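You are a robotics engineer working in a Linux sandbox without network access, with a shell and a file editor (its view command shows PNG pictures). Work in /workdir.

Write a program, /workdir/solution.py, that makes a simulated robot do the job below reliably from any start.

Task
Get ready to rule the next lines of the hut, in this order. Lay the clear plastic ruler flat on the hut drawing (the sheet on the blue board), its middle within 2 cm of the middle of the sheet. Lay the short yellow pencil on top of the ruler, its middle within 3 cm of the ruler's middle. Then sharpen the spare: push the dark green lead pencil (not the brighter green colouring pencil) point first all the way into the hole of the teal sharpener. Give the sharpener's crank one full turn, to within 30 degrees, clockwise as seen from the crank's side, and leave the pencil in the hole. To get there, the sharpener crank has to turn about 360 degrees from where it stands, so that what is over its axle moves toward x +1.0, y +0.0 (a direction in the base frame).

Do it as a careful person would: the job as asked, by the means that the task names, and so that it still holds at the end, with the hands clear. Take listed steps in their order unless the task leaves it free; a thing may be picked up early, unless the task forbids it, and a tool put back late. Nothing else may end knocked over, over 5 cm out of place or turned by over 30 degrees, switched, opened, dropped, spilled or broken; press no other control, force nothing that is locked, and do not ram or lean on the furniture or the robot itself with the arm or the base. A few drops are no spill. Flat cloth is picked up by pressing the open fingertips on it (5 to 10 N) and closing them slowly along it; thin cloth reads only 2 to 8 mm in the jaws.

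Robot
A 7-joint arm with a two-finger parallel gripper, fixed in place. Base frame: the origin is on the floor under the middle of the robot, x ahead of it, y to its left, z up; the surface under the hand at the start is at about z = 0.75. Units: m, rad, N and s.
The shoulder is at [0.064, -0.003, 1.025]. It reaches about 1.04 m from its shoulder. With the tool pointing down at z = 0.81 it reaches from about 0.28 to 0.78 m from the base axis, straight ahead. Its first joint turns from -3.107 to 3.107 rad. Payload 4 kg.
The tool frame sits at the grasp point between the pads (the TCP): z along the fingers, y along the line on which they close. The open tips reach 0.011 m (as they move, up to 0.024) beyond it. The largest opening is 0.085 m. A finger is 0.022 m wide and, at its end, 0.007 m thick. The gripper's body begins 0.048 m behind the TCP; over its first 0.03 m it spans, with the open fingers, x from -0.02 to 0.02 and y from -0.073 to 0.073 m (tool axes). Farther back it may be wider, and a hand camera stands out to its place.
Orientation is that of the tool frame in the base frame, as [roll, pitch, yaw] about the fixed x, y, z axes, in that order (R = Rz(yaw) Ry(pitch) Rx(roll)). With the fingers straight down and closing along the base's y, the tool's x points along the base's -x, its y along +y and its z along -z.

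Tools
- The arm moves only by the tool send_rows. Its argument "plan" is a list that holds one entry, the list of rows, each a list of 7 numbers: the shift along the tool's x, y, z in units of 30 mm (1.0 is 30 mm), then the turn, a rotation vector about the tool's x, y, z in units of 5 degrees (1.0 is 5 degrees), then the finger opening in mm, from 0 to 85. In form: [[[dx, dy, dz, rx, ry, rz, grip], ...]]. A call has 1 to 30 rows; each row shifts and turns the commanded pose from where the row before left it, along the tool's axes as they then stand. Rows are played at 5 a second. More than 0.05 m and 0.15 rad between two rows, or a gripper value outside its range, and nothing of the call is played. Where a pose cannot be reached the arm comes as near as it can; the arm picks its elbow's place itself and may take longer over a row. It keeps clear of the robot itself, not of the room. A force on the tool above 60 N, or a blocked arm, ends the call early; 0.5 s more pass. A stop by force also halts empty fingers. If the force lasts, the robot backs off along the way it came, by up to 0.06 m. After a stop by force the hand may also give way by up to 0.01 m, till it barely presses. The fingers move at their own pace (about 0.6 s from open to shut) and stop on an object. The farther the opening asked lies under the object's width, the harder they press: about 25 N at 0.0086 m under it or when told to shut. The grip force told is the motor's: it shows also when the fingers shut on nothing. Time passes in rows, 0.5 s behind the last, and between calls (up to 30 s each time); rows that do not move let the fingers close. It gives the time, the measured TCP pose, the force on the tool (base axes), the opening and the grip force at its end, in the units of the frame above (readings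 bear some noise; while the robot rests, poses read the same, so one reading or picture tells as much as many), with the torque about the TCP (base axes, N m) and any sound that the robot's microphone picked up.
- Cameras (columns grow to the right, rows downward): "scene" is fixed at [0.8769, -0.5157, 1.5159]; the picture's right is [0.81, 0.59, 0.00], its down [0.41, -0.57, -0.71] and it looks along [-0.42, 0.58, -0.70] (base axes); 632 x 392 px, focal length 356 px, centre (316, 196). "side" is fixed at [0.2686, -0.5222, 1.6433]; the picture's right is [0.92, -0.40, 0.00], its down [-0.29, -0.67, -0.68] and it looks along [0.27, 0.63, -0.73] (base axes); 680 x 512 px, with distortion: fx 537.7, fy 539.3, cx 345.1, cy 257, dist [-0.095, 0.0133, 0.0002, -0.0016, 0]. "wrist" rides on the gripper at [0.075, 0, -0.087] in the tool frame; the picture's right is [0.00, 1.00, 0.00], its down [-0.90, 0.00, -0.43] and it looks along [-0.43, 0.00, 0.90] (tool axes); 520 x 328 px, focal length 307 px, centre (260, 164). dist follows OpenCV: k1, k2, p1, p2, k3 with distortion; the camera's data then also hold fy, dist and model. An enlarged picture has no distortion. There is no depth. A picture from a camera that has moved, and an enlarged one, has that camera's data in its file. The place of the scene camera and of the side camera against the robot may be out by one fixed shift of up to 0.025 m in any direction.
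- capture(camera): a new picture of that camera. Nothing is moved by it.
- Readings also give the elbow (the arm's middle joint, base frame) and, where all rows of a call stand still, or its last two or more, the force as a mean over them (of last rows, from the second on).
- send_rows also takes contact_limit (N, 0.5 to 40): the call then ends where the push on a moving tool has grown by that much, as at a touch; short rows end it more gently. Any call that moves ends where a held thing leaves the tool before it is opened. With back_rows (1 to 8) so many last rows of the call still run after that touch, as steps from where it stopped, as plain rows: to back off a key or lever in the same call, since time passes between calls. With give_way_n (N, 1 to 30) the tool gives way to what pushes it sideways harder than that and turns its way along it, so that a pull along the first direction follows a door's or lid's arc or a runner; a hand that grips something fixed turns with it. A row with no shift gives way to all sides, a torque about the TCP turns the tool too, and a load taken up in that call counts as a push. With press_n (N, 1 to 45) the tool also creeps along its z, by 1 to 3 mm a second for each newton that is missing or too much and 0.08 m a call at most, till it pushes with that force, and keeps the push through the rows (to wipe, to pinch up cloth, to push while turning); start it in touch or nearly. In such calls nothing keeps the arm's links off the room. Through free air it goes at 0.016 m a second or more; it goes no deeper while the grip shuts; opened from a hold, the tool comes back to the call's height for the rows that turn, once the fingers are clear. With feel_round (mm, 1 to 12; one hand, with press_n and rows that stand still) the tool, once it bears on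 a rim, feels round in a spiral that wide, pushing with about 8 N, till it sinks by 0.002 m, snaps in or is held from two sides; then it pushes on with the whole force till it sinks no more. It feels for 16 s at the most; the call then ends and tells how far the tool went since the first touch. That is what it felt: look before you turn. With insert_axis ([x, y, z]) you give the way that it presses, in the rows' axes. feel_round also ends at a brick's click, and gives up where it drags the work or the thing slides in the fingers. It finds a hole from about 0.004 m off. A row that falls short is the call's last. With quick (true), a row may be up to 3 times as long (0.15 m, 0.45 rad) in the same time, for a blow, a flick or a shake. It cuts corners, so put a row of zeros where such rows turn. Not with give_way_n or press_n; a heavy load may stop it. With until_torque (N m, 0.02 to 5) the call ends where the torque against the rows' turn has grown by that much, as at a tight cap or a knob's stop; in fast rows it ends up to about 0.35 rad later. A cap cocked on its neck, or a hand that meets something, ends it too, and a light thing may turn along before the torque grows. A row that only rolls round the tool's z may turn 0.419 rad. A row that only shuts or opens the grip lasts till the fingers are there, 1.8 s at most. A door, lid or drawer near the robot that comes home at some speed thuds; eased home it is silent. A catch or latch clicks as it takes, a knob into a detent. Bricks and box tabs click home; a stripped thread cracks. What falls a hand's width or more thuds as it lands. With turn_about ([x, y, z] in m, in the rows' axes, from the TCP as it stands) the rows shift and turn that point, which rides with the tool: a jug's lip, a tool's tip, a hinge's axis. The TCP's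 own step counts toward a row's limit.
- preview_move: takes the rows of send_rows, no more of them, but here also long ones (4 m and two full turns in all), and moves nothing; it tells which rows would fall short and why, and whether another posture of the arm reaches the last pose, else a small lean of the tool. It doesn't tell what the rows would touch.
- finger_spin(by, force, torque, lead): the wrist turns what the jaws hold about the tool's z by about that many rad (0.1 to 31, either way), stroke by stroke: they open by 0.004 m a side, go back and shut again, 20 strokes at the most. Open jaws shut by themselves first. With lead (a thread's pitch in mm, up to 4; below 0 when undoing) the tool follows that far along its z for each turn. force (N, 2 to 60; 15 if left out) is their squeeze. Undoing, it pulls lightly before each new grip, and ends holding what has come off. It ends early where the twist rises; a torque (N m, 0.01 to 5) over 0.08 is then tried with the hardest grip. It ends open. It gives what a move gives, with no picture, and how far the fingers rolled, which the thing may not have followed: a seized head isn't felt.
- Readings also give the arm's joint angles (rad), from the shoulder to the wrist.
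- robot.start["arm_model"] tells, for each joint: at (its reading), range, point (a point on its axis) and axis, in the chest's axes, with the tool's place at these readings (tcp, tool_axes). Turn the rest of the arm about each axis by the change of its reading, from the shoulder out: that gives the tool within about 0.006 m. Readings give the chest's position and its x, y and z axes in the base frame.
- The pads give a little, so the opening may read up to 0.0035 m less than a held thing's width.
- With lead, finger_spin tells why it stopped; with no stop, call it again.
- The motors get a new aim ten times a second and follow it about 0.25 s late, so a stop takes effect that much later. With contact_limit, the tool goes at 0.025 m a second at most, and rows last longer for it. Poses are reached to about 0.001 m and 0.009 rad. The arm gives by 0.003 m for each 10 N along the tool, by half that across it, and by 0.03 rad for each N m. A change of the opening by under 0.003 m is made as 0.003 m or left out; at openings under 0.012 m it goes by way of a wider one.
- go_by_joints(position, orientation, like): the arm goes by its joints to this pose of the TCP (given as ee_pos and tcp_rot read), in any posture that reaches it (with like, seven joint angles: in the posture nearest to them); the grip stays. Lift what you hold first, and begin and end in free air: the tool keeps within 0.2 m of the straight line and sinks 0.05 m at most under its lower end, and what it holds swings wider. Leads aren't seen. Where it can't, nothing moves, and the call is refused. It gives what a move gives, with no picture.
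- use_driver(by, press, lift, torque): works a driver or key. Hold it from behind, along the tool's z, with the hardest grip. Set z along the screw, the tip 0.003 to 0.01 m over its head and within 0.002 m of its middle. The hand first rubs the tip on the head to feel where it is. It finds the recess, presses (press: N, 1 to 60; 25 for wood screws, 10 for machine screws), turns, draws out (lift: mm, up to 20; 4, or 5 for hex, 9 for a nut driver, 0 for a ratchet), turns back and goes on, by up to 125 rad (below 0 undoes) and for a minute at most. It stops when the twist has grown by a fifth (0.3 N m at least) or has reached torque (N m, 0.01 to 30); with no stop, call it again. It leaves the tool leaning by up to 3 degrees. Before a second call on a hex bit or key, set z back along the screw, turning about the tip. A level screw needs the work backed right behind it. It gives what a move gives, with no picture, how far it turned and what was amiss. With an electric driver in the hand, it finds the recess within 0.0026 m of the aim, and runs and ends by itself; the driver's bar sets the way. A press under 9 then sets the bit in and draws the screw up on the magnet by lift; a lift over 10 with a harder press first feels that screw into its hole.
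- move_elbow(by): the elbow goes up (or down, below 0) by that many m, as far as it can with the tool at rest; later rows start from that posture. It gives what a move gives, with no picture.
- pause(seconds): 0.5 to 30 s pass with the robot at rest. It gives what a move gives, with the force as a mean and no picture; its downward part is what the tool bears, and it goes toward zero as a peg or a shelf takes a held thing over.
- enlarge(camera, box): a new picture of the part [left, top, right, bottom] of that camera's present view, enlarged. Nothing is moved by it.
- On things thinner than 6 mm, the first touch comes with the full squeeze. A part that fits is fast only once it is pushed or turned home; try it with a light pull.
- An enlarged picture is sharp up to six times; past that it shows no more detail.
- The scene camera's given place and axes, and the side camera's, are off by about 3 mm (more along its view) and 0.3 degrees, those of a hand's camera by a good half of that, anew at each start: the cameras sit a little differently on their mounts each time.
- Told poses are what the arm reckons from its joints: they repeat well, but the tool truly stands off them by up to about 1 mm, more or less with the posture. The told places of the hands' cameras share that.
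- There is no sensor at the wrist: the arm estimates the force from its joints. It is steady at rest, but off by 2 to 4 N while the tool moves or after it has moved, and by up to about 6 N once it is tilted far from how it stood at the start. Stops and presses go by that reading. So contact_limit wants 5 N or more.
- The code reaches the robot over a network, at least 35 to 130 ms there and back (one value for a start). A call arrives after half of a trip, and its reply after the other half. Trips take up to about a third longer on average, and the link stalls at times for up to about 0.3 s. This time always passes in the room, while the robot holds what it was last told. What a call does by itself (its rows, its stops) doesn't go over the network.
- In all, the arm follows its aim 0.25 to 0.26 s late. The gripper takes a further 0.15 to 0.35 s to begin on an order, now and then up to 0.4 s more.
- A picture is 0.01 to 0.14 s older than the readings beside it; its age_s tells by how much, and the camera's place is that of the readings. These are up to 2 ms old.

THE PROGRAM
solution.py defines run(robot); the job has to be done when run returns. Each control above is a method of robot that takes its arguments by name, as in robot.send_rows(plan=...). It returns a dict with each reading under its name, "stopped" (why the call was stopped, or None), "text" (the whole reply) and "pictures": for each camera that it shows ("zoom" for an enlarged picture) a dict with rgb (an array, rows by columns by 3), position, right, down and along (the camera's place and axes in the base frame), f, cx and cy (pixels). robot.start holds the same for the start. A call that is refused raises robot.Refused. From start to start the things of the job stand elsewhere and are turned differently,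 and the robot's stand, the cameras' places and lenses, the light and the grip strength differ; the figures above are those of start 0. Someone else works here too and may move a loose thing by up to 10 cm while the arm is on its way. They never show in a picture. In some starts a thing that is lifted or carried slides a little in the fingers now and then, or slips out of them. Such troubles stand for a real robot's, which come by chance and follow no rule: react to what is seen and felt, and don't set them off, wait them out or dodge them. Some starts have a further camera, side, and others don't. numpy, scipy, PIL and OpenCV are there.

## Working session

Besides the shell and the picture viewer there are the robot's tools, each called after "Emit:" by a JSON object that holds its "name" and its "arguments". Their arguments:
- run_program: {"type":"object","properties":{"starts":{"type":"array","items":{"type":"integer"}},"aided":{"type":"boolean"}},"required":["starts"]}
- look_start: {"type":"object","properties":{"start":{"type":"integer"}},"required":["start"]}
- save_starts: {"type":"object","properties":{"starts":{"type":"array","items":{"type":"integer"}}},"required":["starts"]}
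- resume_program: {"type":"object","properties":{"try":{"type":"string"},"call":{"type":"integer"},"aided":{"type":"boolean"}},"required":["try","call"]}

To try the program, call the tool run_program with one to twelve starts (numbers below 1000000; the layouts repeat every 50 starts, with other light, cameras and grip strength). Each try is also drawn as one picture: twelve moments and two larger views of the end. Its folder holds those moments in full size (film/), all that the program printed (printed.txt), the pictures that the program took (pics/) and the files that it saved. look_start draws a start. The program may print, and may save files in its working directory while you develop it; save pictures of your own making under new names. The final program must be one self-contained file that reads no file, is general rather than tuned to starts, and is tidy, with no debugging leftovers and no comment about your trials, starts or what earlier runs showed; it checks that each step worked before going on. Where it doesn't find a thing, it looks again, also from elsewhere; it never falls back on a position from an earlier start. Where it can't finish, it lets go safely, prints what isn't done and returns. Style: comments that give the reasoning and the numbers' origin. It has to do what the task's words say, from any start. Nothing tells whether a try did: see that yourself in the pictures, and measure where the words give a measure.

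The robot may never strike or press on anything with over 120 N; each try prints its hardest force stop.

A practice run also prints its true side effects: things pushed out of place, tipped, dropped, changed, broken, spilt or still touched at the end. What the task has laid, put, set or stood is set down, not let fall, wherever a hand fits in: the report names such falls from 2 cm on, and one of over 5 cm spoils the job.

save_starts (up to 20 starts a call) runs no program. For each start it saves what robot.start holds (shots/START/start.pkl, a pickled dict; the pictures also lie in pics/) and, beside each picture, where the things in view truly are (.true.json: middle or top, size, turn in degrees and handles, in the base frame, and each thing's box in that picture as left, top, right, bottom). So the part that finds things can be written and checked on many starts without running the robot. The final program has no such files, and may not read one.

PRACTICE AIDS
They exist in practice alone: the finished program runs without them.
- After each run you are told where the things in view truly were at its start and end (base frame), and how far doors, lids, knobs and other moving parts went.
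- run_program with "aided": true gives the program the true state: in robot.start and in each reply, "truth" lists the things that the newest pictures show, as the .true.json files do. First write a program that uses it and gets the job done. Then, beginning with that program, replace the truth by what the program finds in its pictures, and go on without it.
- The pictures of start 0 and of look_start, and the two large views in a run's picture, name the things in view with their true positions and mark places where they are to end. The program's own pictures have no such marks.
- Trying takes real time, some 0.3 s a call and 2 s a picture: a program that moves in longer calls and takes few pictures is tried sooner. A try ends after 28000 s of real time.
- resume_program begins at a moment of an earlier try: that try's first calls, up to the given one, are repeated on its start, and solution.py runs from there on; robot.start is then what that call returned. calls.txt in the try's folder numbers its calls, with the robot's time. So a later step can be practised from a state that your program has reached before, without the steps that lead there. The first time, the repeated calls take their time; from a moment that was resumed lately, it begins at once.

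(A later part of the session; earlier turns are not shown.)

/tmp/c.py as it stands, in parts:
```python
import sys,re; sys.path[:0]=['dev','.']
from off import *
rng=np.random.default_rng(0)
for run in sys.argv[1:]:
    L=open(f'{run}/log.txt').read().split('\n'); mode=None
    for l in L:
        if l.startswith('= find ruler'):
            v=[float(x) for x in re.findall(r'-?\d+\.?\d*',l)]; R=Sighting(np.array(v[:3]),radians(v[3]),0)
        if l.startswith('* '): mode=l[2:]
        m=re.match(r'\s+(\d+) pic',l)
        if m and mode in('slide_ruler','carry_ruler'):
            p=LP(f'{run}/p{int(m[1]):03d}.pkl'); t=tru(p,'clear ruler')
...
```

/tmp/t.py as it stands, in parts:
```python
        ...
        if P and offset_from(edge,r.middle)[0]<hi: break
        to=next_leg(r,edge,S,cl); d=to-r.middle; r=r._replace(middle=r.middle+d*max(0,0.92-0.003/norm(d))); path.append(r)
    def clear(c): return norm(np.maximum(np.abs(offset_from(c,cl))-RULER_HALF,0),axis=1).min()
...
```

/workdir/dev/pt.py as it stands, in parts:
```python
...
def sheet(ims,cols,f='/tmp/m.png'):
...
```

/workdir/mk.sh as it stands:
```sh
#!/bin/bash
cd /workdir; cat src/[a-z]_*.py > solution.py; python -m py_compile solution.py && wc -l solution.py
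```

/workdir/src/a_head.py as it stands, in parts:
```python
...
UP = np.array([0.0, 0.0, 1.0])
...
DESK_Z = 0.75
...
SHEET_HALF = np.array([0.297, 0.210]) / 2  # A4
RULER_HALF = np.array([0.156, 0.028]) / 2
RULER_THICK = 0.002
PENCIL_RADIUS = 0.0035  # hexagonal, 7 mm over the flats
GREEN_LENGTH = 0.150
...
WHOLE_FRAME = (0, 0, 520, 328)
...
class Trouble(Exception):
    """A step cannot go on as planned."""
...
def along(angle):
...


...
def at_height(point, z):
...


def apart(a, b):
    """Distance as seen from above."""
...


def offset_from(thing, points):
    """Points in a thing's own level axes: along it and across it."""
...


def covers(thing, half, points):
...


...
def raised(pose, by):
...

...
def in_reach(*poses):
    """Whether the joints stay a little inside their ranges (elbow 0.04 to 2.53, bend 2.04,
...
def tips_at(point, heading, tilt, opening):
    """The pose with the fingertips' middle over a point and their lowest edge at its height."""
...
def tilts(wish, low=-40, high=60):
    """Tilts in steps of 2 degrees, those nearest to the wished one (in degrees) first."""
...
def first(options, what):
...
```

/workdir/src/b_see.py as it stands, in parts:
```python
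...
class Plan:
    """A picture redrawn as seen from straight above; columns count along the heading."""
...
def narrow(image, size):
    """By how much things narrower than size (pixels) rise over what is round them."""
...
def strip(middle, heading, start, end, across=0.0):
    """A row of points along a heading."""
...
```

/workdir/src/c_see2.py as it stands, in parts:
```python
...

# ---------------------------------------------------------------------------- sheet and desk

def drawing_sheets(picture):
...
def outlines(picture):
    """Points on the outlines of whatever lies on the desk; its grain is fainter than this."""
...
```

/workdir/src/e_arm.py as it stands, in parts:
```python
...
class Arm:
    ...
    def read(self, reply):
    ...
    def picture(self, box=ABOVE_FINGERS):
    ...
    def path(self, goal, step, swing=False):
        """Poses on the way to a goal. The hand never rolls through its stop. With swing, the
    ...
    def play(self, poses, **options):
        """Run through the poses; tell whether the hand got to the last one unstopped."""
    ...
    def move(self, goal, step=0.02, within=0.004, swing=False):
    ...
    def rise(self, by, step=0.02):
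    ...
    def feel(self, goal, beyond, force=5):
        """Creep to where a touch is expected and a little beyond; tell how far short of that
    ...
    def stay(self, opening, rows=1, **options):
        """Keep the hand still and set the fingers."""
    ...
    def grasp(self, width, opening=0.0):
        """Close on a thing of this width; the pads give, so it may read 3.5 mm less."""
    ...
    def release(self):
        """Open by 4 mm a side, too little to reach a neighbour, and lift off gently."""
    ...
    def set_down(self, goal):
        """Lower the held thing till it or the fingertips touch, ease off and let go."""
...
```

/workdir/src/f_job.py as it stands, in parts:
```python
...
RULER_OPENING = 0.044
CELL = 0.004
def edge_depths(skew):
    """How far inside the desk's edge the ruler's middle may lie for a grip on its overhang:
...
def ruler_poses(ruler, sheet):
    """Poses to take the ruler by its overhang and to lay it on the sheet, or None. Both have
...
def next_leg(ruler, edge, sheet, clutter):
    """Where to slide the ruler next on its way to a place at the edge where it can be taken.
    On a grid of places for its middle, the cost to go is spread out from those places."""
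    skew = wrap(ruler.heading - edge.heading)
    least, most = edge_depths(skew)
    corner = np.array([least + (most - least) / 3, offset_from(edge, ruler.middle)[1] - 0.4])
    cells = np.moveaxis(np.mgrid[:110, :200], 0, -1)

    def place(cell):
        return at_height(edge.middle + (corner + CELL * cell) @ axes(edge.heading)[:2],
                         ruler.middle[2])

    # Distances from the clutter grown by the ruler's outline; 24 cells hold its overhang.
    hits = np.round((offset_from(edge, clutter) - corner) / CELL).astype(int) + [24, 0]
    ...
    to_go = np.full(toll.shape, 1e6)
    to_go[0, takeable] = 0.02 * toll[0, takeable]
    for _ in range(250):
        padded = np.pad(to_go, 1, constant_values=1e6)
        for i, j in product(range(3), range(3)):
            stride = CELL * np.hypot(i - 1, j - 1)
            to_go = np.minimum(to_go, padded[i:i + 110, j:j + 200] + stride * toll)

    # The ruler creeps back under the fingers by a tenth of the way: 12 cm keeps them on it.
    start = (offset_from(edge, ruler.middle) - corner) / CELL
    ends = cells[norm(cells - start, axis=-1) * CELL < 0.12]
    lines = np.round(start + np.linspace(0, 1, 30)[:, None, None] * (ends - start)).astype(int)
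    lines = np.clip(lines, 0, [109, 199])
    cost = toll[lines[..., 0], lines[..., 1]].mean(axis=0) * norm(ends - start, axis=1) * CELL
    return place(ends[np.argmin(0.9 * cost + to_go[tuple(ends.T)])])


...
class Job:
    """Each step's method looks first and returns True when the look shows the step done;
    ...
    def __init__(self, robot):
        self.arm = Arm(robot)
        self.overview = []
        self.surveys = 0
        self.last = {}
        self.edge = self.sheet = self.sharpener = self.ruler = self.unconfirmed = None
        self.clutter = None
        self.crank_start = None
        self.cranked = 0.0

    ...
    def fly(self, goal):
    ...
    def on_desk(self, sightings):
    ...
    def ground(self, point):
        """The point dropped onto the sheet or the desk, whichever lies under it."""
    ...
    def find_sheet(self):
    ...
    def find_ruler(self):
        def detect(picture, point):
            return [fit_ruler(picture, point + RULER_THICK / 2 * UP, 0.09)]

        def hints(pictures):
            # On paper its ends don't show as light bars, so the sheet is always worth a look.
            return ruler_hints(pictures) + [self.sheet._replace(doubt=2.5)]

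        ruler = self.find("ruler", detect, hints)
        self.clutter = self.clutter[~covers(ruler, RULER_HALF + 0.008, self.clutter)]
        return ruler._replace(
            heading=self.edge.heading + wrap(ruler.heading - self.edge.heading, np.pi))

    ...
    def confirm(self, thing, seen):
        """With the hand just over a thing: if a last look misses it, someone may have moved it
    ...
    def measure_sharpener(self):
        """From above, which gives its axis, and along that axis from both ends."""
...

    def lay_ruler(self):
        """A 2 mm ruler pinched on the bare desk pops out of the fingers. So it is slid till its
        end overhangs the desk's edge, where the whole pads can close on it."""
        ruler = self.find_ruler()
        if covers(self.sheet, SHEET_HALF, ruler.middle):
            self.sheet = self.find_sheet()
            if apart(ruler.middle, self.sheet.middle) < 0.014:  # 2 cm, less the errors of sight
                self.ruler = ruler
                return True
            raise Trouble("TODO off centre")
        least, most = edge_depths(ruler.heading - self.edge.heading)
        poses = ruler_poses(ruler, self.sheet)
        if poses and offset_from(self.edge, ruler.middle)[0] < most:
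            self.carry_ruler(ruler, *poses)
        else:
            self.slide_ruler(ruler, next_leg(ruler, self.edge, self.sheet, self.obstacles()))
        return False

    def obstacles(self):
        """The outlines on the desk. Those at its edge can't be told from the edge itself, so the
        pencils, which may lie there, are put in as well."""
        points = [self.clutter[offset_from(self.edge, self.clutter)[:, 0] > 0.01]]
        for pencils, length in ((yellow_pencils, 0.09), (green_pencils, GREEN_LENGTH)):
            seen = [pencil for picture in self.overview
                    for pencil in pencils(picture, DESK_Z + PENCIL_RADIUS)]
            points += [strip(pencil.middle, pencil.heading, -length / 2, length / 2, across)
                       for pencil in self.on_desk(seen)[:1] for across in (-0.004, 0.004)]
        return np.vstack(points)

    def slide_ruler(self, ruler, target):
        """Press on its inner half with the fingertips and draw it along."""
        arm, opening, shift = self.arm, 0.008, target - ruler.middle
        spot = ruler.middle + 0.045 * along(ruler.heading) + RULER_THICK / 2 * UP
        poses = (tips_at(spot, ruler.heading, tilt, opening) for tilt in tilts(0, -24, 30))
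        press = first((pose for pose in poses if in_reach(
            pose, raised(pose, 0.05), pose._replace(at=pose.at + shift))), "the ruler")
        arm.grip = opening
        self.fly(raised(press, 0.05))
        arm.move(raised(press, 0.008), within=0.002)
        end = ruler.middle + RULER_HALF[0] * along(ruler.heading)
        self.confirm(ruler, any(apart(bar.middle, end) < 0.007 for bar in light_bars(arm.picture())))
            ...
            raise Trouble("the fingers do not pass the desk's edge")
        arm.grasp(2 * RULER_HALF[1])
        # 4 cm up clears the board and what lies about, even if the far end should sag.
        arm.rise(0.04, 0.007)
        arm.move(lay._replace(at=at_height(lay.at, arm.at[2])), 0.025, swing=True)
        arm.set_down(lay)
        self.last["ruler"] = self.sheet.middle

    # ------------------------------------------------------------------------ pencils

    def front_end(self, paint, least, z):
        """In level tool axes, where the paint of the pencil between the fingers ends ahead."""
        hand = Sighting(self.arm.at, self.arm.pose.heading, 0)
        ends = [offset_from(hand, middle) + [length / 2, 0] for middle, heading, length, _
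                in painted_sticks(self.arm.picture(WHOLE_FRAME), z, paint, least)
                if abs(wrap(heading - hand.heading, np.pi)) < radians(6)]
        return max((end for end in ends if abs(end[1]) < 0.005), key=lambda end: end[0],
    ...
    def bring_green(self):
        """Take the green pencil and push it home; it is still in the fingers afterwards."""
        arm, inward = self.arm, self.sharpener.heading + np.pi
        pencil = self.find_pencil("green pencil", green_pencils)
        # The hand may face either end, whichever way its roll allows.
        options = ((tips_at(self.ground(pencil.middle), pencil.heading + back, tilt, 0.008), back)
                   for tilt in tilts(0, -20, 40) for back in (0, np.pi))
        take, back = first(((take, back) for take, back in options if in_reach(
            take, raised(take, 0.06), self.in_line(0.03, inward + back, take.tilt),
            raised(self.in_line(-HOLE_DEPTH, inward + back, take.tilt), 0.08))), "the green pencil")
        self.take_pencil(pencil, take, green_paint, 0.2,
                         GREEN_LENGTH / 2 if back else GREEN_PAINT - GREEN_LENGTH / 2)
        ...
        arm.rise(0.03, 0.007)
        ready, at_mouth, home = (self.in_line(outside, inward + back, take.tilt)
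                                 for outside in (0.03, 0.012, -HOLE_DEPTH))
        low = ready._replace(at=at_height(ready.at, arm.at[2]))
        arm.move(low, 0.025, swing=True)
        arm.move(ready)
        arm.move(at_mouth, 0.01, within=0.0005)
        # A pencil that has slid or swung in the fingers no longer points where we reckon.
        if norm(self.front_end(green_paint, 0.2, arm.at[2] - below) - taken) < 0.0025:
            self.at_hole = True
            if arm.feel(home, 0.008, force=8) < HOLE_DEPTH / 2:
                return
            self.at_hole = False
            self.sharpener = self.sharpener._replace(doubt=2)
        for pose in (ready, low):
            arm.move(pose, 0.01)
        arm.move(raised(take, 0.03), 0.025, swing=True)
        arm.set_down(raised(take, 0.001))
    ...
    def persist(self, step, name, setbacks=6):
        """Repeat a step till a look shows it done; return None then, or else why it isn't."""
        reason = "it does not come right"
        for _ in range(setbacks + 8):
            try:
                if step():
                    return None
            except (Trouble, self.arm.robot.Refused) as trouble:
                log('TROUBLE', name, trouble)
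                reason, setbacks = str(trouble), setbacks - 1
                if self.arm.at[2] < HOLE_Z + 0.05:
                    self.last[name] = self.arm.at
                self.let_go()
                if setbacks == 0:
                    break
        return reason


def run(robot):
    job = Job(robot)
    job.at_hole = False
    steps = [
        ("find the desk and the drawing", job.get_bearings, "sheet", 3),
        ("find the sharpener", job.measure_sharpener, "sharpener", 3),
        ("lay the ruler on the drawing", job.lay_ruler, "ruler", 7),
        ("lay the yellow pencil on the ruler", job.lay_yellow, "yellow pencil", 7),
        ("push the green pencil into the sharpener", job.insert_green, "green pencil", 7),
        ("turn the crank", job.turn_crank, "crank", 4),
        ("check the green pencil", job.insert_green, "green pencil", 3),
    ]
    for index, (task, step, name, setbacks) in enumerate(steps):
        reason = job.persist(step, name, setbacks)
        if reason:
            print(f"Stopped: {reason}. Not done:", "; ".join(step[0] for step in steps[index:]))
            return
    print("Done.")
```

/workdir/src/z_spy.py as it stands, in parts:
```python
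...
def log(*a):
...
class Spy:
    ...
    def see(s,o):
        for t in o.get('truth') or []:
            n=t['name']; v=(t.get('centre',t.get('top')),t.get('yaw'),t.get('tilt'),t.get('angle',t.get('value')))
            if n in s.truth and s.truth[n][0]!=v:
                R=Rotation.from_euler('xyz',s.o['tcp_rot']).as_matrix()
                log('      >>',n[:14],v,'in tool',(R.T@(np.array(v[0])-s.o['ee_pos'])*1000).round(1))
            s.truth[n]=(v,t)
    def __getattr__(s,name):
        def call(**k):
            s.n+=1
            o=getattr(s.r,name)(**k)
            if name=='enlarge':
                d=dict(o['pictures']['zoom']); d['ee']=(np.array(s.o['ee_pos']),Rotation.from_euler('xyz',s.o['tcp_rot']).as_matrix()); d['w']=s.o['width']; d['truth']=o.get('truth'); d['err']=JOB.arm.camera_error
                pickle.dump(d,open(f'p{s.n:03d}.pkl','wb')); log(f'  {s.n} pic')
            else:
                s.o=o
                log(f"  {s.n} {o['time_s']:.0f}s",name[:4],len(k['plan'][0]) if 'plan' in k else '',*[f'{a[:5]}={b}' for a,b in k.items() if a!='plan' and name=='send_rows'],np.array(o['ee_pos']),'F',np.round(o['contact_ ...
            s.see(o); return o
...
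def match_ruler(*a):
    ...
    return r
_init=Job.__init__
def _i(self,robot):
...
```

```bash
cd /workdir && cat dev/e9.py; ls runs | awk -F_ '{print $1}' | uniq -c | tr '\n' ' '; for r in runs/01[0-2]*; do echo $r; grep -E "PINCH|TRUTH|lift" $r/log.txt | cut -c1-170 | head -8; done | head -70
```

```text
def run(robot):
    a=Arm(robot)
    T={n:truth(robot.start,n) for n in ['ruler','yellow','green soft','hole','crank','pad']}
    H=np.array(T['hole']['top']); ax=unit(T['crank']['axis']); hn=np.arctan2(ax[1],ax[0]); dx=dirn(hn-np.pi/2)
    S=np.array(T['pad']['top'])-0.005*dx+0.002*ax; D=H+0.049*ax; P=np.array(T['crank']['pivot'])
    def now(n):
        t=truth(a.o,n) or T[n]; T[n]=t; return np.array(t['centre']),rad(t['yaw'])
    def Z(name,box=(0,0,520,328)): a.zoom('wrist',box,name)
    # survey
    for i,y in enumerate((0.2,0.0,-0.2,-0.4,-0.6)):
        c=S-0.25*dx+y*ax; c[2]=1.19
        a.fly(camat(c,hn,rad(16)),hn,rad(16),grip=85,tag='survey'); Z(f'sv{i}',(92,0,428,212))
    C=(D+P)/2
    a.fly(camat(C+[0,0,0.26],azim(C),rad(16)),azim(C),rad(16),tag='top'); Z('sh0',(92,0,428,212))
    for i,(tg,h,t) in enumerate(((D,hn-0.6,-22),(D,hn+0.6,-22),(P,hn+np.pi,-15))):
        p=view(tg,h,rad(t),0.2); a.fly(p,h,rad(t),tag='shv'); Z(f'sh{i+1}',(130,75,390,239))
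    a.go(a.cp+[0,0,0.05],tag='up')
    h=azim(S); c=S-0.22*dirn(h); c[2]=1.1
    a.fly(camat(c,h,rad(42)),h,rad(42),tag='sheetview'); Z('sheet0')
    # ruler
    c,y=now('ruler'); t=rad(8)
    h=max((y,y+np.pi),key=lambda h:min(margin(tcp_for(c,h,t,28,0.75),h,t),0.02)-0.001*abs(wrap(h-azim(c))))
    held=False
    for k in range(5):
        c,y=now('ruler'); h=y+np.pi*round((h-y)/np.pi); g=tcp_for(c,h,t,28,0.75)
        a.fly(g+[0,0,0.065],h,t,grip=85,tag='rlook'); Z(f'ru{k}a')
        if np.linalg.norm(now('ruler')[0]-c)>0.003: continue
        a.go(g+[0,0,0.008],grip=50,step=0.02,tag='rlow'); Z(f'ru{k}b')
        if np.linalg.norm(now('ruler')[0]-c)>0.003: a.go(a.cp+[0,0,0.06]); continue
        a.setgrip(35); a.touch(g[2]-0.005,g[2]); a.setgrip(29.6,'pre'); a.go(a.cp-[0,0,0.0007],tag='press'); a.setgrip(26.4,'PINCH')
        a.go(a.cp+[0,0,0.012],step=0.003,tag='lift')
        if now('ruler')[0][2]>0.755: held=True; Z('ru_held'); break
        a.go(a.cp+[0,0,0.03],grip=40)
    if not held: return
    hs=azim(S); ts=next(rad(x) for x in range(8,40) if margin(tcp_for(S,hs,rad(x),28,0.763),hs,rad(x))>0)
    gs=tcp_for(S,hs,ts,28,0.763); up=0.012+0.079*np.sin(ts-t)
    a.go([a.cp[0],a.cp[1],g[2]+0.028],step=0.008,tag='lift2')
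    mid=gs.copy(); mid[2]=a.cp[2]
    while margin(mid,hs,t)<0: mid-=0.01*dirn(hs)
    a.go(mid,hs,t,step=0.025,turn=0.1,tag='carry'); a.go(gs+[0,0,up],hs,ts,step=0.015,turn=0.05,tag='carry2'); Z('ru_over')
    a.go(gs+[0,0,0.004],step=0.003,tag='lower'); a.touch(gs[2]-0.004,gs[2]); a.go([*a.cp[:2],a.p[2]+0.0015],tag='ease'); a.setgrip(34,'open'); a.go(a.cp+[0,0,0.01],step=0.005,tag='up'); a.go(a.cp+[0,0,0.06],grip=85,step=0.03,tag='up'); Z('ru_laid')
    # yellow
    for k in range(4):
        c,y=now('yellow'); Rc,Ry=now('ruler'); hs=Ry+np.pi*round((hs-Ry)/np.pi)
        t,h=next((rad(x),h) for x in range(0,45) for h in sorted((y,y+np.pi),key=lambda h:abs(wrap(h-azim(c)))) if margin(tcp_for(c,h,rad(x),8,0.75),h,rad(x))>0 and margin(tcp_for(Rc,hs,rad(x),8,0.78),hs,rad(x))>0)
        g=tcp_for(c,h,t,8,0.75)
        a.fly(g+[0,0,0.065],h,t,grip=85,tag='ylook'); Z(f'ye{k}a')
        if np.linalg.norm(now('yellow')[0]-c)>0.003: continue
        a.go(g+[0,0,0.008],grip=40,step=0.02,tag='ylow'); Z(f'ye{k}b')
        if np.linalg.norm(now('yellow')[0]-c)>0.003: a.go(a.cp+[0,0,0.06]); continue
        a.setgrip(20); a.touch(g[2]-0.005,g[2]); a.go(a.cp+[0,0,0.001]); a.setgrip(0,'close'); break
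    a.go(a.cp+[0,0,0.028],step=0.008,tag='lift'); Z('ye_held')
    gs=tcp_for(Rc,hs,t,8,0.766); a.go([gs[0],gs[1],a.cp[2]],hs,t,step=0.025,turn=0.1,tag='carry'); Z('ye_over')
    a.touch(gs[2]-0.004,gs[2]+0.001); a.go([*a.cp[:2],a.p[2]+0.0005],tag='ease'); a.setgrip(15,'open'); a.go(a.cp+[0,0,0.012],step=0.005,tag='up'); a.go(a.cp+[0,0,0.06],grip=85,step=0.03,tag='up'); Z('ye_laid')
    # green
    for k in range(4):
        c,h=now('green soft')
        t=next(rad(x) for x in (0,6,-6,12,-12,18,-18,24,0) if margin(tcp_for(c,h,rad(x),8,0.75),h,rad(x))>0 or x==24)
        g=tcp_for(c,h,t,8,0.75)
        a.fly(g+[0,0,0.075],h,t,grip=85,tag='glook'); Z(f'gr{k}a')
        if np.linalg.norm(now('green soft')[0]-c)>0.003: continue
        a.go(g+[0,0,0.008],grip=40,step=0.02,tag='glow'); Z(f'gr{k}b')
        if np.linalg.norm(now('green soft')[0]-c)>0.003: a.go(a.cp+[0,0,0.06]); continue
        a.setgrip(20); a.touch(g[2]-0.005,g[2]); a.go(a.cp+[0,0,0.001]); a.setgrip(0,'close'); break
    Z('gr_grip',(100,0,420,202)); off=a.p-np.array([c[0],c[1],0.7535]); off=np.array([off@dirn(h),off[2]])
    a.go(a.cp+[0,0,0.028],step=0.008,tag='lift'); Z('gr_held',(100,0,420,202))
    hi=hn+np.pi; pre=D+ax*(0.075+0.012)-ax*off[0]+UP*off[1]
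    a.go([*(pre+0.02*ax)[:2],a.cp[2]],hi,t,step=0.025,turn=0.1,tag='carry'); a.go(pre+0.02*ax,step=0.02,tag='rise'); a.go(pre,step=0.01,tag='pre'); a.settle(pre); Z('gr_pre',(100,0,420,202))
    a.go(pre-ax*0.074,step=0.003,contact_limit=8,tag='INSERT'); Z('gr_in',(100,0,420,202))
    a.setgrip(16,'open'); a.go(a.cp+[0,0,0.03],step=0.01,tag='up'); a.go(a.cp+[0,0,0.06],grip=85,step=0.03,tag='up'); Z('gr_left')
    k=np.array(T['crank']['handles'][0]); r=0.035; C=k+[0,0,r]-0.002*ax; side=np.cross(ax,UP)
    a.fly(C+[0,0,0.11],hi,0,grip=30,tag='overk'); a.go(C+[0,0,0.012-r],step=0.015,tag='downk'); a.setgrip(10,'close')
    for i in range(4):
        a.play([(C+[0,0,0.012]-r*(np.cos(x)*UP+np.sin(x)*side),a.h,0,10) for x in rad(np.arange(1,13)*7.5+90*i)],f'turn{i}')
    a.setgrip(30,'open'); a.go(a.cp+[0,0,0.12],step=0.02,grip=30,tag='up')
    a.fly(view(P,hi,rad(-15),0.2),hi,rad(-15),grip=85,tag='shv'); Z('sh_end',(130,75,390,239))
      1 004       1 005       1 006       1 007       1 008       1 009       1 010       1 011       1 012       1 013      10 014       3 015       4 016      12 017       2 018       2 019 runs/010_start4
lift t 12.6 p [0.4535 0.4296 0.7858] err [0.5 0.1 0.5] rot [ 0. -0.  0.] F [-0.5  0.2 -0.3] w 0.0252 0.1 q [ 0.86  0.9   0.06  1.31 -0.06  0.92 -0.79] stop  []
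TRUTH {'name': 'clear ruler', 'centre': [0.425, 0.496, 0.751], 'size': [0.157, 0.028, 0.002], 'yaw': 21.0, 'tilt': 0, 'foot_top_z': [0.75, 0.752]}
lift t 22.1 p [0.4255 0.4954 0.7853] err [ 0.5 -0.7 -0.2] rot [ 0.1 -0.1 -0.1] F [-0.7 -0.5 -0.3] w 0.0245 0.1 q [ 0.92  0.98 -0.03  1.15  0.02  1.01 -0.58] stop  []
TRUTH {'name': 'clear ruler', 'centre': [0.425, 0.496, 0.751], 'size': [0.157, 0.028, 0.002], 'yaw': 21.0, 'tilt': 0, 'foot_top_z': [0.75, 0.752]}
lift t 31.9 p [0.4247 0.4953 0.7849] err [-0.4  0.  -0.5] rot [0.1 0.  0. ] F [-0.6 -0.9  0. ] w 0.0236 0.1 q [ 0.92  0.98 -0.03  1.15  0.02  1.01 -0.58] stop  []
TRUTH {'name': 'clear ruler', 'centre': [0.425, 0.496, 0.751], 'size': [0.157, 0.028, 0.002], 'yaw': 21.0, 'tilt': 0, 'foot_top_z': [0.75, 0.752]}
lift t 41.6 p [0.4249 0.4959 0.7851] err [ 0.   0.3 -0.1] rot [-0. -0. -0.] F [ 0.2  0.3 -0.6] w 0.0216 0.1 q [ 0.92  0.98 -0.03  1.15  0.02  1.02 -0.58] stop  []
TRUTH {'name': 'clear ruler', 'centre': [0.425, 0.495, 0.751], 'size': [0.157, 0.028, 0.002], 'yaw': 21.0, 'tilt': 0, 'foot_top_z': [0.75, 0.752]}
runs/011_start2
lift t 15.7 p [0.4073 0.1828 0.7872] err [0.5 0.6 0.3] rot [-0.  -0.1 -0. ] F [-0.6 -0.6 -0.2] w 0.0263 0.7 q [ 0.42  0.57 -0.17  2.15  0.5   0.34 -1.02] stop  []
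TRUTH {'name': 'clear ruler', 'centre': [0.399, 0.182, 0.763], 'size': [0.157, 0.028, 0.002], 'yaw': 0.0, 'tilt': 1, 'foot_top_z': [0.762, 0.764]}
lift t 29.9 p [0.4075 0.1822 0.7855] err [ 1.1  0.3 -0.7] rot [ 0.  -0.1  0. ] F [-0.9  0.2 -1.6] w 0.0259 5.3 q [ 0.42  0.58 -0.16  2.15  0.51  0.34 -1.02] stop  []
TRUTH {'name': 'clear ruler', 'centre': [0.399, 0.182, 0.762], 'size': [0.157, 0.028, 0.002], 'yaw': 0.0, 'tilt': 0, 'foot_top_z': [0.761, 0.763]}
lift t 44.2 p [0.4075 0.1826 0.7856] err [ 0.9  0.6 -0.1] rot [-0.   0.  -0.4] F [ 0.3  0.  -2. ] w 0.0255 2.9 q [ 0.42  0.58 -0.16  2.15  0.5   0.34 -1.02] stop  []
TRUTH {'name': 'clear ruler', 'centre': [0.399, 0.181, 0.762], 'size': [0.157, 0.028, 0.002], 'yaw': 0.0, 'tilt': 0, 'foot_top_z': [0.761, 0.763]}
lift t 59.5 p [0.4081 0.1834 0.7884] err [0.5 0.1 0.4] rot [-0.  -0.1  0. ] F [-0.8 -1.2 -0.8] w 0.0252 0.1 q [ 0.41  0.57 -0.17  2.14  0.5   0.35 -1.01] stop  []
TRUTH {'name': 'clear ruler', 'centre': [0.399, 0.175, 0.751], 'size': [0.157, 0.028, 0.002], 'yaw': 2.0, 'tilt': 0, 'foot_top_z': [0.75, 0.752]}
runs/012_start0
lift t 23.2 p [ 0.3409 -0.0233  0.8054] err [ 0.4 -0.1  0.9] rot [ 0.  -0.1 -0.1] F [-1.  -1.3 -2. ] w 0.0 19.6 q [ 0.64  0.58  1.    2.39 -0.92  0.62 -0.42] stop  []
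   TRUTH {'name': 'green soft lead pencil', 'centre': [0.288, 0.029, 0.754], 'size': [0.15, 0.008, 0.007], 'yaw': -85.0, 'tilt': 0, 'foot_top_z': [0.75, 0.757]}
   TRUTH {'name': 'green soft lead pencil', 'centre': [0.288, 0.029, 0.754], 'size': [0.15, 0.008, 0.007], 'yaw': -85.0, 'tilt': 0, 'foot_top_z': [0.75, 0.757]}
   TRUTH {'name': 'green soft lead pencil', 'centre': [0.288, 0.029, 0.754], 'size': [0.15, 0.008, 0.007], 'yaw': -85.0, 'tilt': 0, 'foot_top_z': [0.75, 0.757]}
   TRUTH {'name': 'green soft lead pencil', 'centre': [0.288, 0.029, 0.754], 'size': [0.15, 0.008, 0.007], 'yaw': -85.0, 'tilt': 0, 'foot_top_z': [0.75, 0.757]}
   TRUTH {'name': 'green soft lead pencil', 'centre': [0.288, 0.029, 0.754], 'size': [0.15, 0.008, 0.007], 'yaw': -85.0, 'tilt': 0, 'foot_top_z': [0.75, 0.757]}
   TRUTH {'name': 'green soft lead pencil', 'centre': [0.288, 0.029, 0.754], 'size': [0.15, 0.008, 0.007], 'yaw': -85.0, 'tilt': 0, 'foot_top_z': [0.75, 0.757]}
   TRUTH {'name': 'green soft lead pencil', 'centre': [0.288, 0.029, 0.754], 'size': [0.15, 0.008, 0.007], 'yaw': -85.0, 'tilt': 0, 'foot_top_z': [0.75, 0.757]}
```

```bash
cd /workdir && python - <<'EOF'
import re
def sub(f,a,b,n=1):
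    s=open(f).read(); assert s.count(a)>=1,(f,a); open(f,'w').write(s.replace(a,b) if n==0 else s.replace(a,b,n))
F='src/f_job.py'
sub('src/c_see2.py','''# ---------------------------------------------------------------------------- sheet and desk
''','''def far_end_shows(picture, ruler):
    """Whether a light bar lies across the ruler's far end, to within about 6 mm."""
    end = ruler.middle + RULER_HALF[0] * along(ruler.heading)
    plan = Plan(picture, picture.smooth, end, ruler.heading, (0.016, 0.012), 0.0005)
    ridge = narrow(plan.log.mean(axis=2), 19)[:, 20:-20]
    return np.percentile(ridge.max(axis=1), 15) > 0.15


def sides_show(picture, ruler):
    """Whether the ruler's sides, of which a low look shows a part, fit best where expected."""
    score, middle, _ = match_ruler(picture, ruler.middle, 0.025, [ruler.heading], 0.0005)
    return score > 1.2 and abs(offset_from(ruler, middle)[1]) < 0.004


# ---------------------------------------------------------------------------- sheet and desk
''')
sub(F,"corner = np.array([least + (most - least) / 3,","corner = np.array([(least + most) / 2,")
sub(F,'''    # The ruler creeps back under the fingers by a tenth of the way: 12 cm keeps them on it.
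    start = (offset_from(edge, ruler.middle) - corner) / CELL
    ends = cells[norm(cells - start, axis=-1) * CELL < 0.12]
''','''    # The ruler creeps under the fingers, so legs are 12 cm at most; a short one must be the last.
    start = (offset_from(edge, ruler.middle) - corner) / CELL
    lengths = norm(cells - start, axis=-1) * CELL
    ends = cells[(lengths < 0.12) & ((lengths > 0.025) | ((cells[..., 0] == 0) & takeable))]
''')
s=open(F).read()
a=s.index("    def lay_ruler(self):"); b=s.index("    # ------------------------------------------------------------------------ pencils")
s=s[:a]+'''    def lay_ruler(self):
        """A 2 mm ruler pinched on the bare desk tends to pop out of the fingers. So it is slid
        till its end overhangs the desk's edge, where the whole pads can close on it."""
        ruler = self.find_ruler()
        spine = strip(ruler.middle, ruler.heading, -RULER_HALF[0], RULER_HALF[0])
        if covers(self.sheet, SHEET_HALF, spine).any():
            self.sheet = self.find_sheet()
        if apart(ruler.middle, self.sheet.middle) < 0.012:  # 2 cm, less the errors of sight
            self.ruler = ruler
            return True
        skew = ruler.heading - self.edge.heading
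        poses = ruler_poses(ruler, self.sheet)
        clutter = self.obstacles()
        turning = (ruler._replace(heading=ruler.heading - turn) for turn in np.linspace(0, skew, 8))
        if covers(self.sheet, SHEET_HALF, spine).any():
            self.centre_ruler(ruler)
        elif poses and offset_from(self.edge, ruler.middle)[0] < edge_depths(skew)[1]:
            self.carry_ruler(ruler, *poses)
        elif abs(skew) > radians(35) or abs(skew) > radians(15) and not any(
                covers(turned, RULER_HALF + 0.004, clutter).any() for turned in turning):
            self.slide_ruler(ruler, ruler.middle, self.edge.heading)
        else:
            self.slide_ruler(ruler, next_leg(ruler, self.edge, self.sheet, clutter), ruler.heading)
        return False

    def obstacles(self):
        """The outlines on the desk. Those at its edge can't be told from the edge itself, so the
        pencils, which may lie there, are put in as well."""
        points = [self.clutter[offset_from(self.edge, self.clutter)[:, 0] > 0.01]]
        for pencils, length in ((yellow_pencils, 0.09), (green_pencils, GREEN_LENGTH)):
            seen = [pencil for picture in self.overview
                    for pencil in pencils(picture, DESK_Z + PENCIL_RADIUS)]
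            points += [strip(pencil.middle, pencil.heading, -length / 2, length / 2, across)
                       for pencil in self.on_desk(seen)[:1] for across in (-0.004, 0.004)]
        return np.vstack(points)

    def slide_ruler(self, ruler, target, heading):
        """Press on its far half with the fingertips and draw it along, or turn it."""
        arm, opening = self.arm, 0.008
        # The ruler lags behind the fingers by 7 % of the way and 3 mm.
        shift = (target - ruler.middle) * (1.07 + 0.003 / max(apart(target, ruler.middle), 0.01))
        options = ([tips_at(middle + 0.045 * along(way) + RULER_THICK / 2 * UP, way, tilt, opening)
                    for middle, way in ((ruler.middle, ruler.heading), (ruler.middle + shift, heading))]
                   for tilt in tilts(0, -24, 30))
        press, goal = first((poses for poses in options
                             if in_reach(*poses, raised(poses[0], 0.05))), "the ruler")
        arm.grip = opening
        self.fly(raised(press, 0.05))
        arm.move(raised(press, 0.008), within=0.002)
        self.confirm(ruler, far_end_shows(arm.picture(), ruler))
        if arm.feel(press, 0.004) > 0.003:
            raise Trouble("something lies on the ruler")
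        arm.stay(opening, 2, press_n=7)
        arm.play(arm.path(goal._replace(at=at_height(goal.at, arm.at[2])), 0.01), press_n=7)
        arm.rise(0.03, 0.01)
        self.last["ruler"] = target

    def carry_ruler(self, ruler, take, lay):
        arm = self.arm
        arm.grip = RULER_OPENING
        self.fly(raised(take, 0.06))
        arm.move(raised(take, 0.02), within=0.001)
        self.confirm(ruler, sides_show(arm.picture(WHOLE_FRAME), ruler))
        if arm.feel(take, 0) > 0.002:
            raise Trouble("the fingers do not pass the desk's edge")
        arm.grasp(2 * RULER_HALF[1])
        # 4 cm up clears the board and what lies about, even if the far end should sag.
        arm.rise(0.04, 0.007)
        arm.move(lay._replace(at=at_height(lay.at, arm.at[2])), 0.025, swing=True)
        arm.set_down(lay)
        self.last["ruler"] = self.sheet.middle

    def centre_ruler(self, ruler):
        """Pressing on the sheet would drag the board along. So a ruler that lies there off the
        middle, or leans on the board, is pinched lightly and moved just clear of the paper."""
        arm, width = self.arm, 2 * RULER_HALF[1]
        options = ([tips_at(point, ruler.heading + back, tilt, width)
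                    for point in (self.ground(ruler.middle), self.sheet.middle)]
                   for tilt in tilts(8, -16, 40) for back in (0, np.pi))
        take, lay = first((poses for poses in options
                           if in_reach(*poses, *(raised(pose, 0.03) for pose in poses))), "the ruler")
        arm.grip = RULER_OPENING
        self.fly(raised(take, 0.03))
        arm.move(raised(take, 0.016), within=0.001)
        self.confirm(ruler, sides_show(arm.picture(WHOLE_FRAME), ruler))
        arm.stay(width + 0.007)
        arm.feel(take, 0.004)
        arm.stay(width - 0.0016)  # any tighter, and the pads ride up over its bevels
        arm.rise(max(lay.at[2] - arm.at[2], 0) + 0.003, 0.003)
        arm.move(lay._replace(at=at_height(lay.at, arm.at[2])), 0.008)
        arm.release()
        self.last["ruler"] = self.sheet.middle

'''+s[b:]
s=s.replace('''        self.clutter = self.clutter[~covers(ruler, RULER_HALF + 0.008, self.clutter)]
''','''        clutter = np.vstack([self.clutter, outlines(self.picture)])
        self.clutter = clutter[~covers(ruler, RULER_HALF + 0.008, clutter)]
''')
s=s.replace('''        self.clutter = None
        self.crank_start''','''        self.clutter = self.picture = None
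        self.at_hole = False
        self.crank_start''').replace("    job.at_hole = False\n","")
s=s.replace('''        if norm(self.front_end(green_paint, 0.2, arm.at[2] - below) - taken) < 0.0025:
''','''        if np.all(np.abs(self.front_end(green_paint, 0.2, arm.at[2] - below) - taken) < [0.008, 0.002]):
''')
s=s.replace('''        arm, inward = self.arm, self.sharpener.heading + np.pi
''','''        if self.sharpener.doubt > 1:
            self.measure_sharpener()
        arm, inward = self.arm, self.sharpener.heading + np.pi
''')
s=s.replace('''        ("check the green pencil", job.insert_green, "green pencil", 3),
''','''        ("check the ruler", job.lay_ruler, "ruler", 3),
        ("check the yellow pencil", job.lay_yellow, "yellow pencil", 3),
        ("check the green pencil", job.insert_green, "green pencil", 3),
''')
s=s.replace("                log('TROUBLE', name, trouble)\n","")
open(F,'w').write(s)
Z='src/z_spy.py'
sub(Z,"'slide_ruler','carry_ruler'","'slide_ruler','carry_ruler','centre_ruler'")
sub(Z,"            n=t['name']; v=","            if 'pad' in t['name'] and 'top' in t: continue\n            n=t['name']; v=")
sub(Z,"_init=Job.__init__","def _ti(self,*a): log('TROUBLE',*a); Exception.__init__(self,*a)\nTrouble.__init__=_ti\n_init=Job.__init__")
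sub(Z,"            o=getattr(s.r,name)(**k)\n","            try: o=getattr(s.r,name)(**k)\n            except s.Refused as e: log('TROUBLE refused',name,e); raise\n")
EOF
./mk.sh; cat >> /tmp/c.py <<'EOF'
            print('     ',far_end_shows(p,R) if mode=='slide_ruler' else sides_show(p,R))
EOF
python /tmp/c.py runs/019_start0 runs/019_start19 | paste - -; sed -i 's/d\*max(0,0.92-0.003\/norm(d))/d*rng.uniform(.97,1.03)/' /tmp/t.py; python /tmp/t.py
```

```text
1378 solution.py
019_start0 36 slide 0.86 [12.  4.] true [-38.3 -57.2]	      False
019_start0 46 slide 1.49 [  0.5 -18.5] true [-0.6 -1.6]	      True
019_start0 54 slide 1.43 [  1. -19.] true [-0.6 -2.7]	      True
019_start0 63 slide 1.60 [  3.5 -16. ] true [ 1.6 -0.9]	      True
019_start0 72 carry 2.34 [-23.    0.5] true [-1.  -1.9]	      True
019_start0 80 carry 2.06 [-15.5   1.5] true [ 2.5 -1.2]	      True
019_start19 38 slide 1.52 [ -2.  -13.5] true [0.3 2. ]	      True
019_start19 46 slide 1.51 [ -2.  -12.5] true [0.3 1.6]	      True
019_start19 55 carry 4.36 [-7.   0.5] true [-0.1  2.2]	      True
0: legs 2 tilt 4 clear 87->87 0.1s | 1: legs 1 tilt 4 clear 121->121 0.1s | 2: legs 2 tilt 6 clear 109->109 0.1s | 3: legs 1 tilt 4 clear 74->74 0.1s
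4: legs 3 tilt 6 clear 14->14 0.2s | 5: legs 2 tilt 4 clear 123->123 0.1s | 6: legs 1 tilt 4 clear 61->56 0.1s | 7: legs 2 tilt 6 clear 48->48 0.1s
8: legs 1 tilt 6 clear 70->70 0.1s | 9: legs 1 tilt 14 clear 160->160 0.3s | 10: legs 2 tilt 4 clear 31->31 0.1s | 11: legs 2 tilt 6 clear 28->28 0.1s
12: legs 2 tilt 14 clear 32->32 0.3s | 13: legs 1 tilt 6 clear 47->47 0.2s | 14: legs 1 tilt 6 clear 102->102 0.2s | 15: legs 2 tilt 4 clear 46->46 0.1s
16: legs 2 tilt 4 clear 29->28 0.1s | 17: legs 2 tilt 4 clear 149->149 0.1s | 18: legs 2 tilt 4 clear 29->29 0.1s | 19: legs 1 tilt 4 clear 129->129 0.2s
20: legs 1 tilt 6 clear 94->94 0.2s | 21: legs 1 tilt 4 clear 186->186 0.1s | 22: legs 2 tilt 4 clear 22->22 0.1s | 23: legs 2 tilt 6 clear 78->78 0.1s
24: legs 3 tilt 18 clear 62->26 0.3s | 25: legs 1 tilt 4 clear 19->19 0.2s | 26: legs 1 tilt 6 clear 66->66 0.2s | 27: legs 1 tilt 4 clear 83->83 0.1s
28: legs 2 tilt 4 clear 19->19 0.1s | 29: legs 1 tilt 4 clear 152->152 0.1s | 30: legs 6 tilt 4 clear 37->15 0.1s | 31: legs 2 tilt 4 clear 36->36 0.1s
32: legs 3 tilt 4 clear 19->19 0.1s | 33: legs 2 tilt 4 clear 72->72 0.1s | 34: legs 1 tilt 6 clear 50->50 0.1s | 35: legs 2 tilt 4 clear 81->81 0.1s
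36: legs 2 tilt 4 clear 75->75 0.1s | 37: legs 1 tilt 4 clear 158->158 0.1s | 38: legs 1 tilt 14 clear 87->87 0.3s | 39: legs 2 tilt 4 clear 20->20 0.1s
40: legs 2 tilt 4 clear 72->72 0.1s | 41: legs 2 tilt 18 clear 22->22 0.4s | 42: legs 2 tilt 4 clear 27->27 0.1s | 43: legs 1 tilt 4 clear 115->115 0.1s
44: legs 1 tilt 4 clear 111->75 0.1s | 45: legs 1 tilt 6 clear 46->46 0.1s | 46: legs 3 tilt 4 clear 23->23 0.1s | 47: legs 1 tilt 6 clear 60->60 0.1s
48: legs 2 tilt 18 clear 35->35 0.4s | 49: legs 1 tilt 4 clear 50->50 0.1s | (1368, 1572, 3)
```

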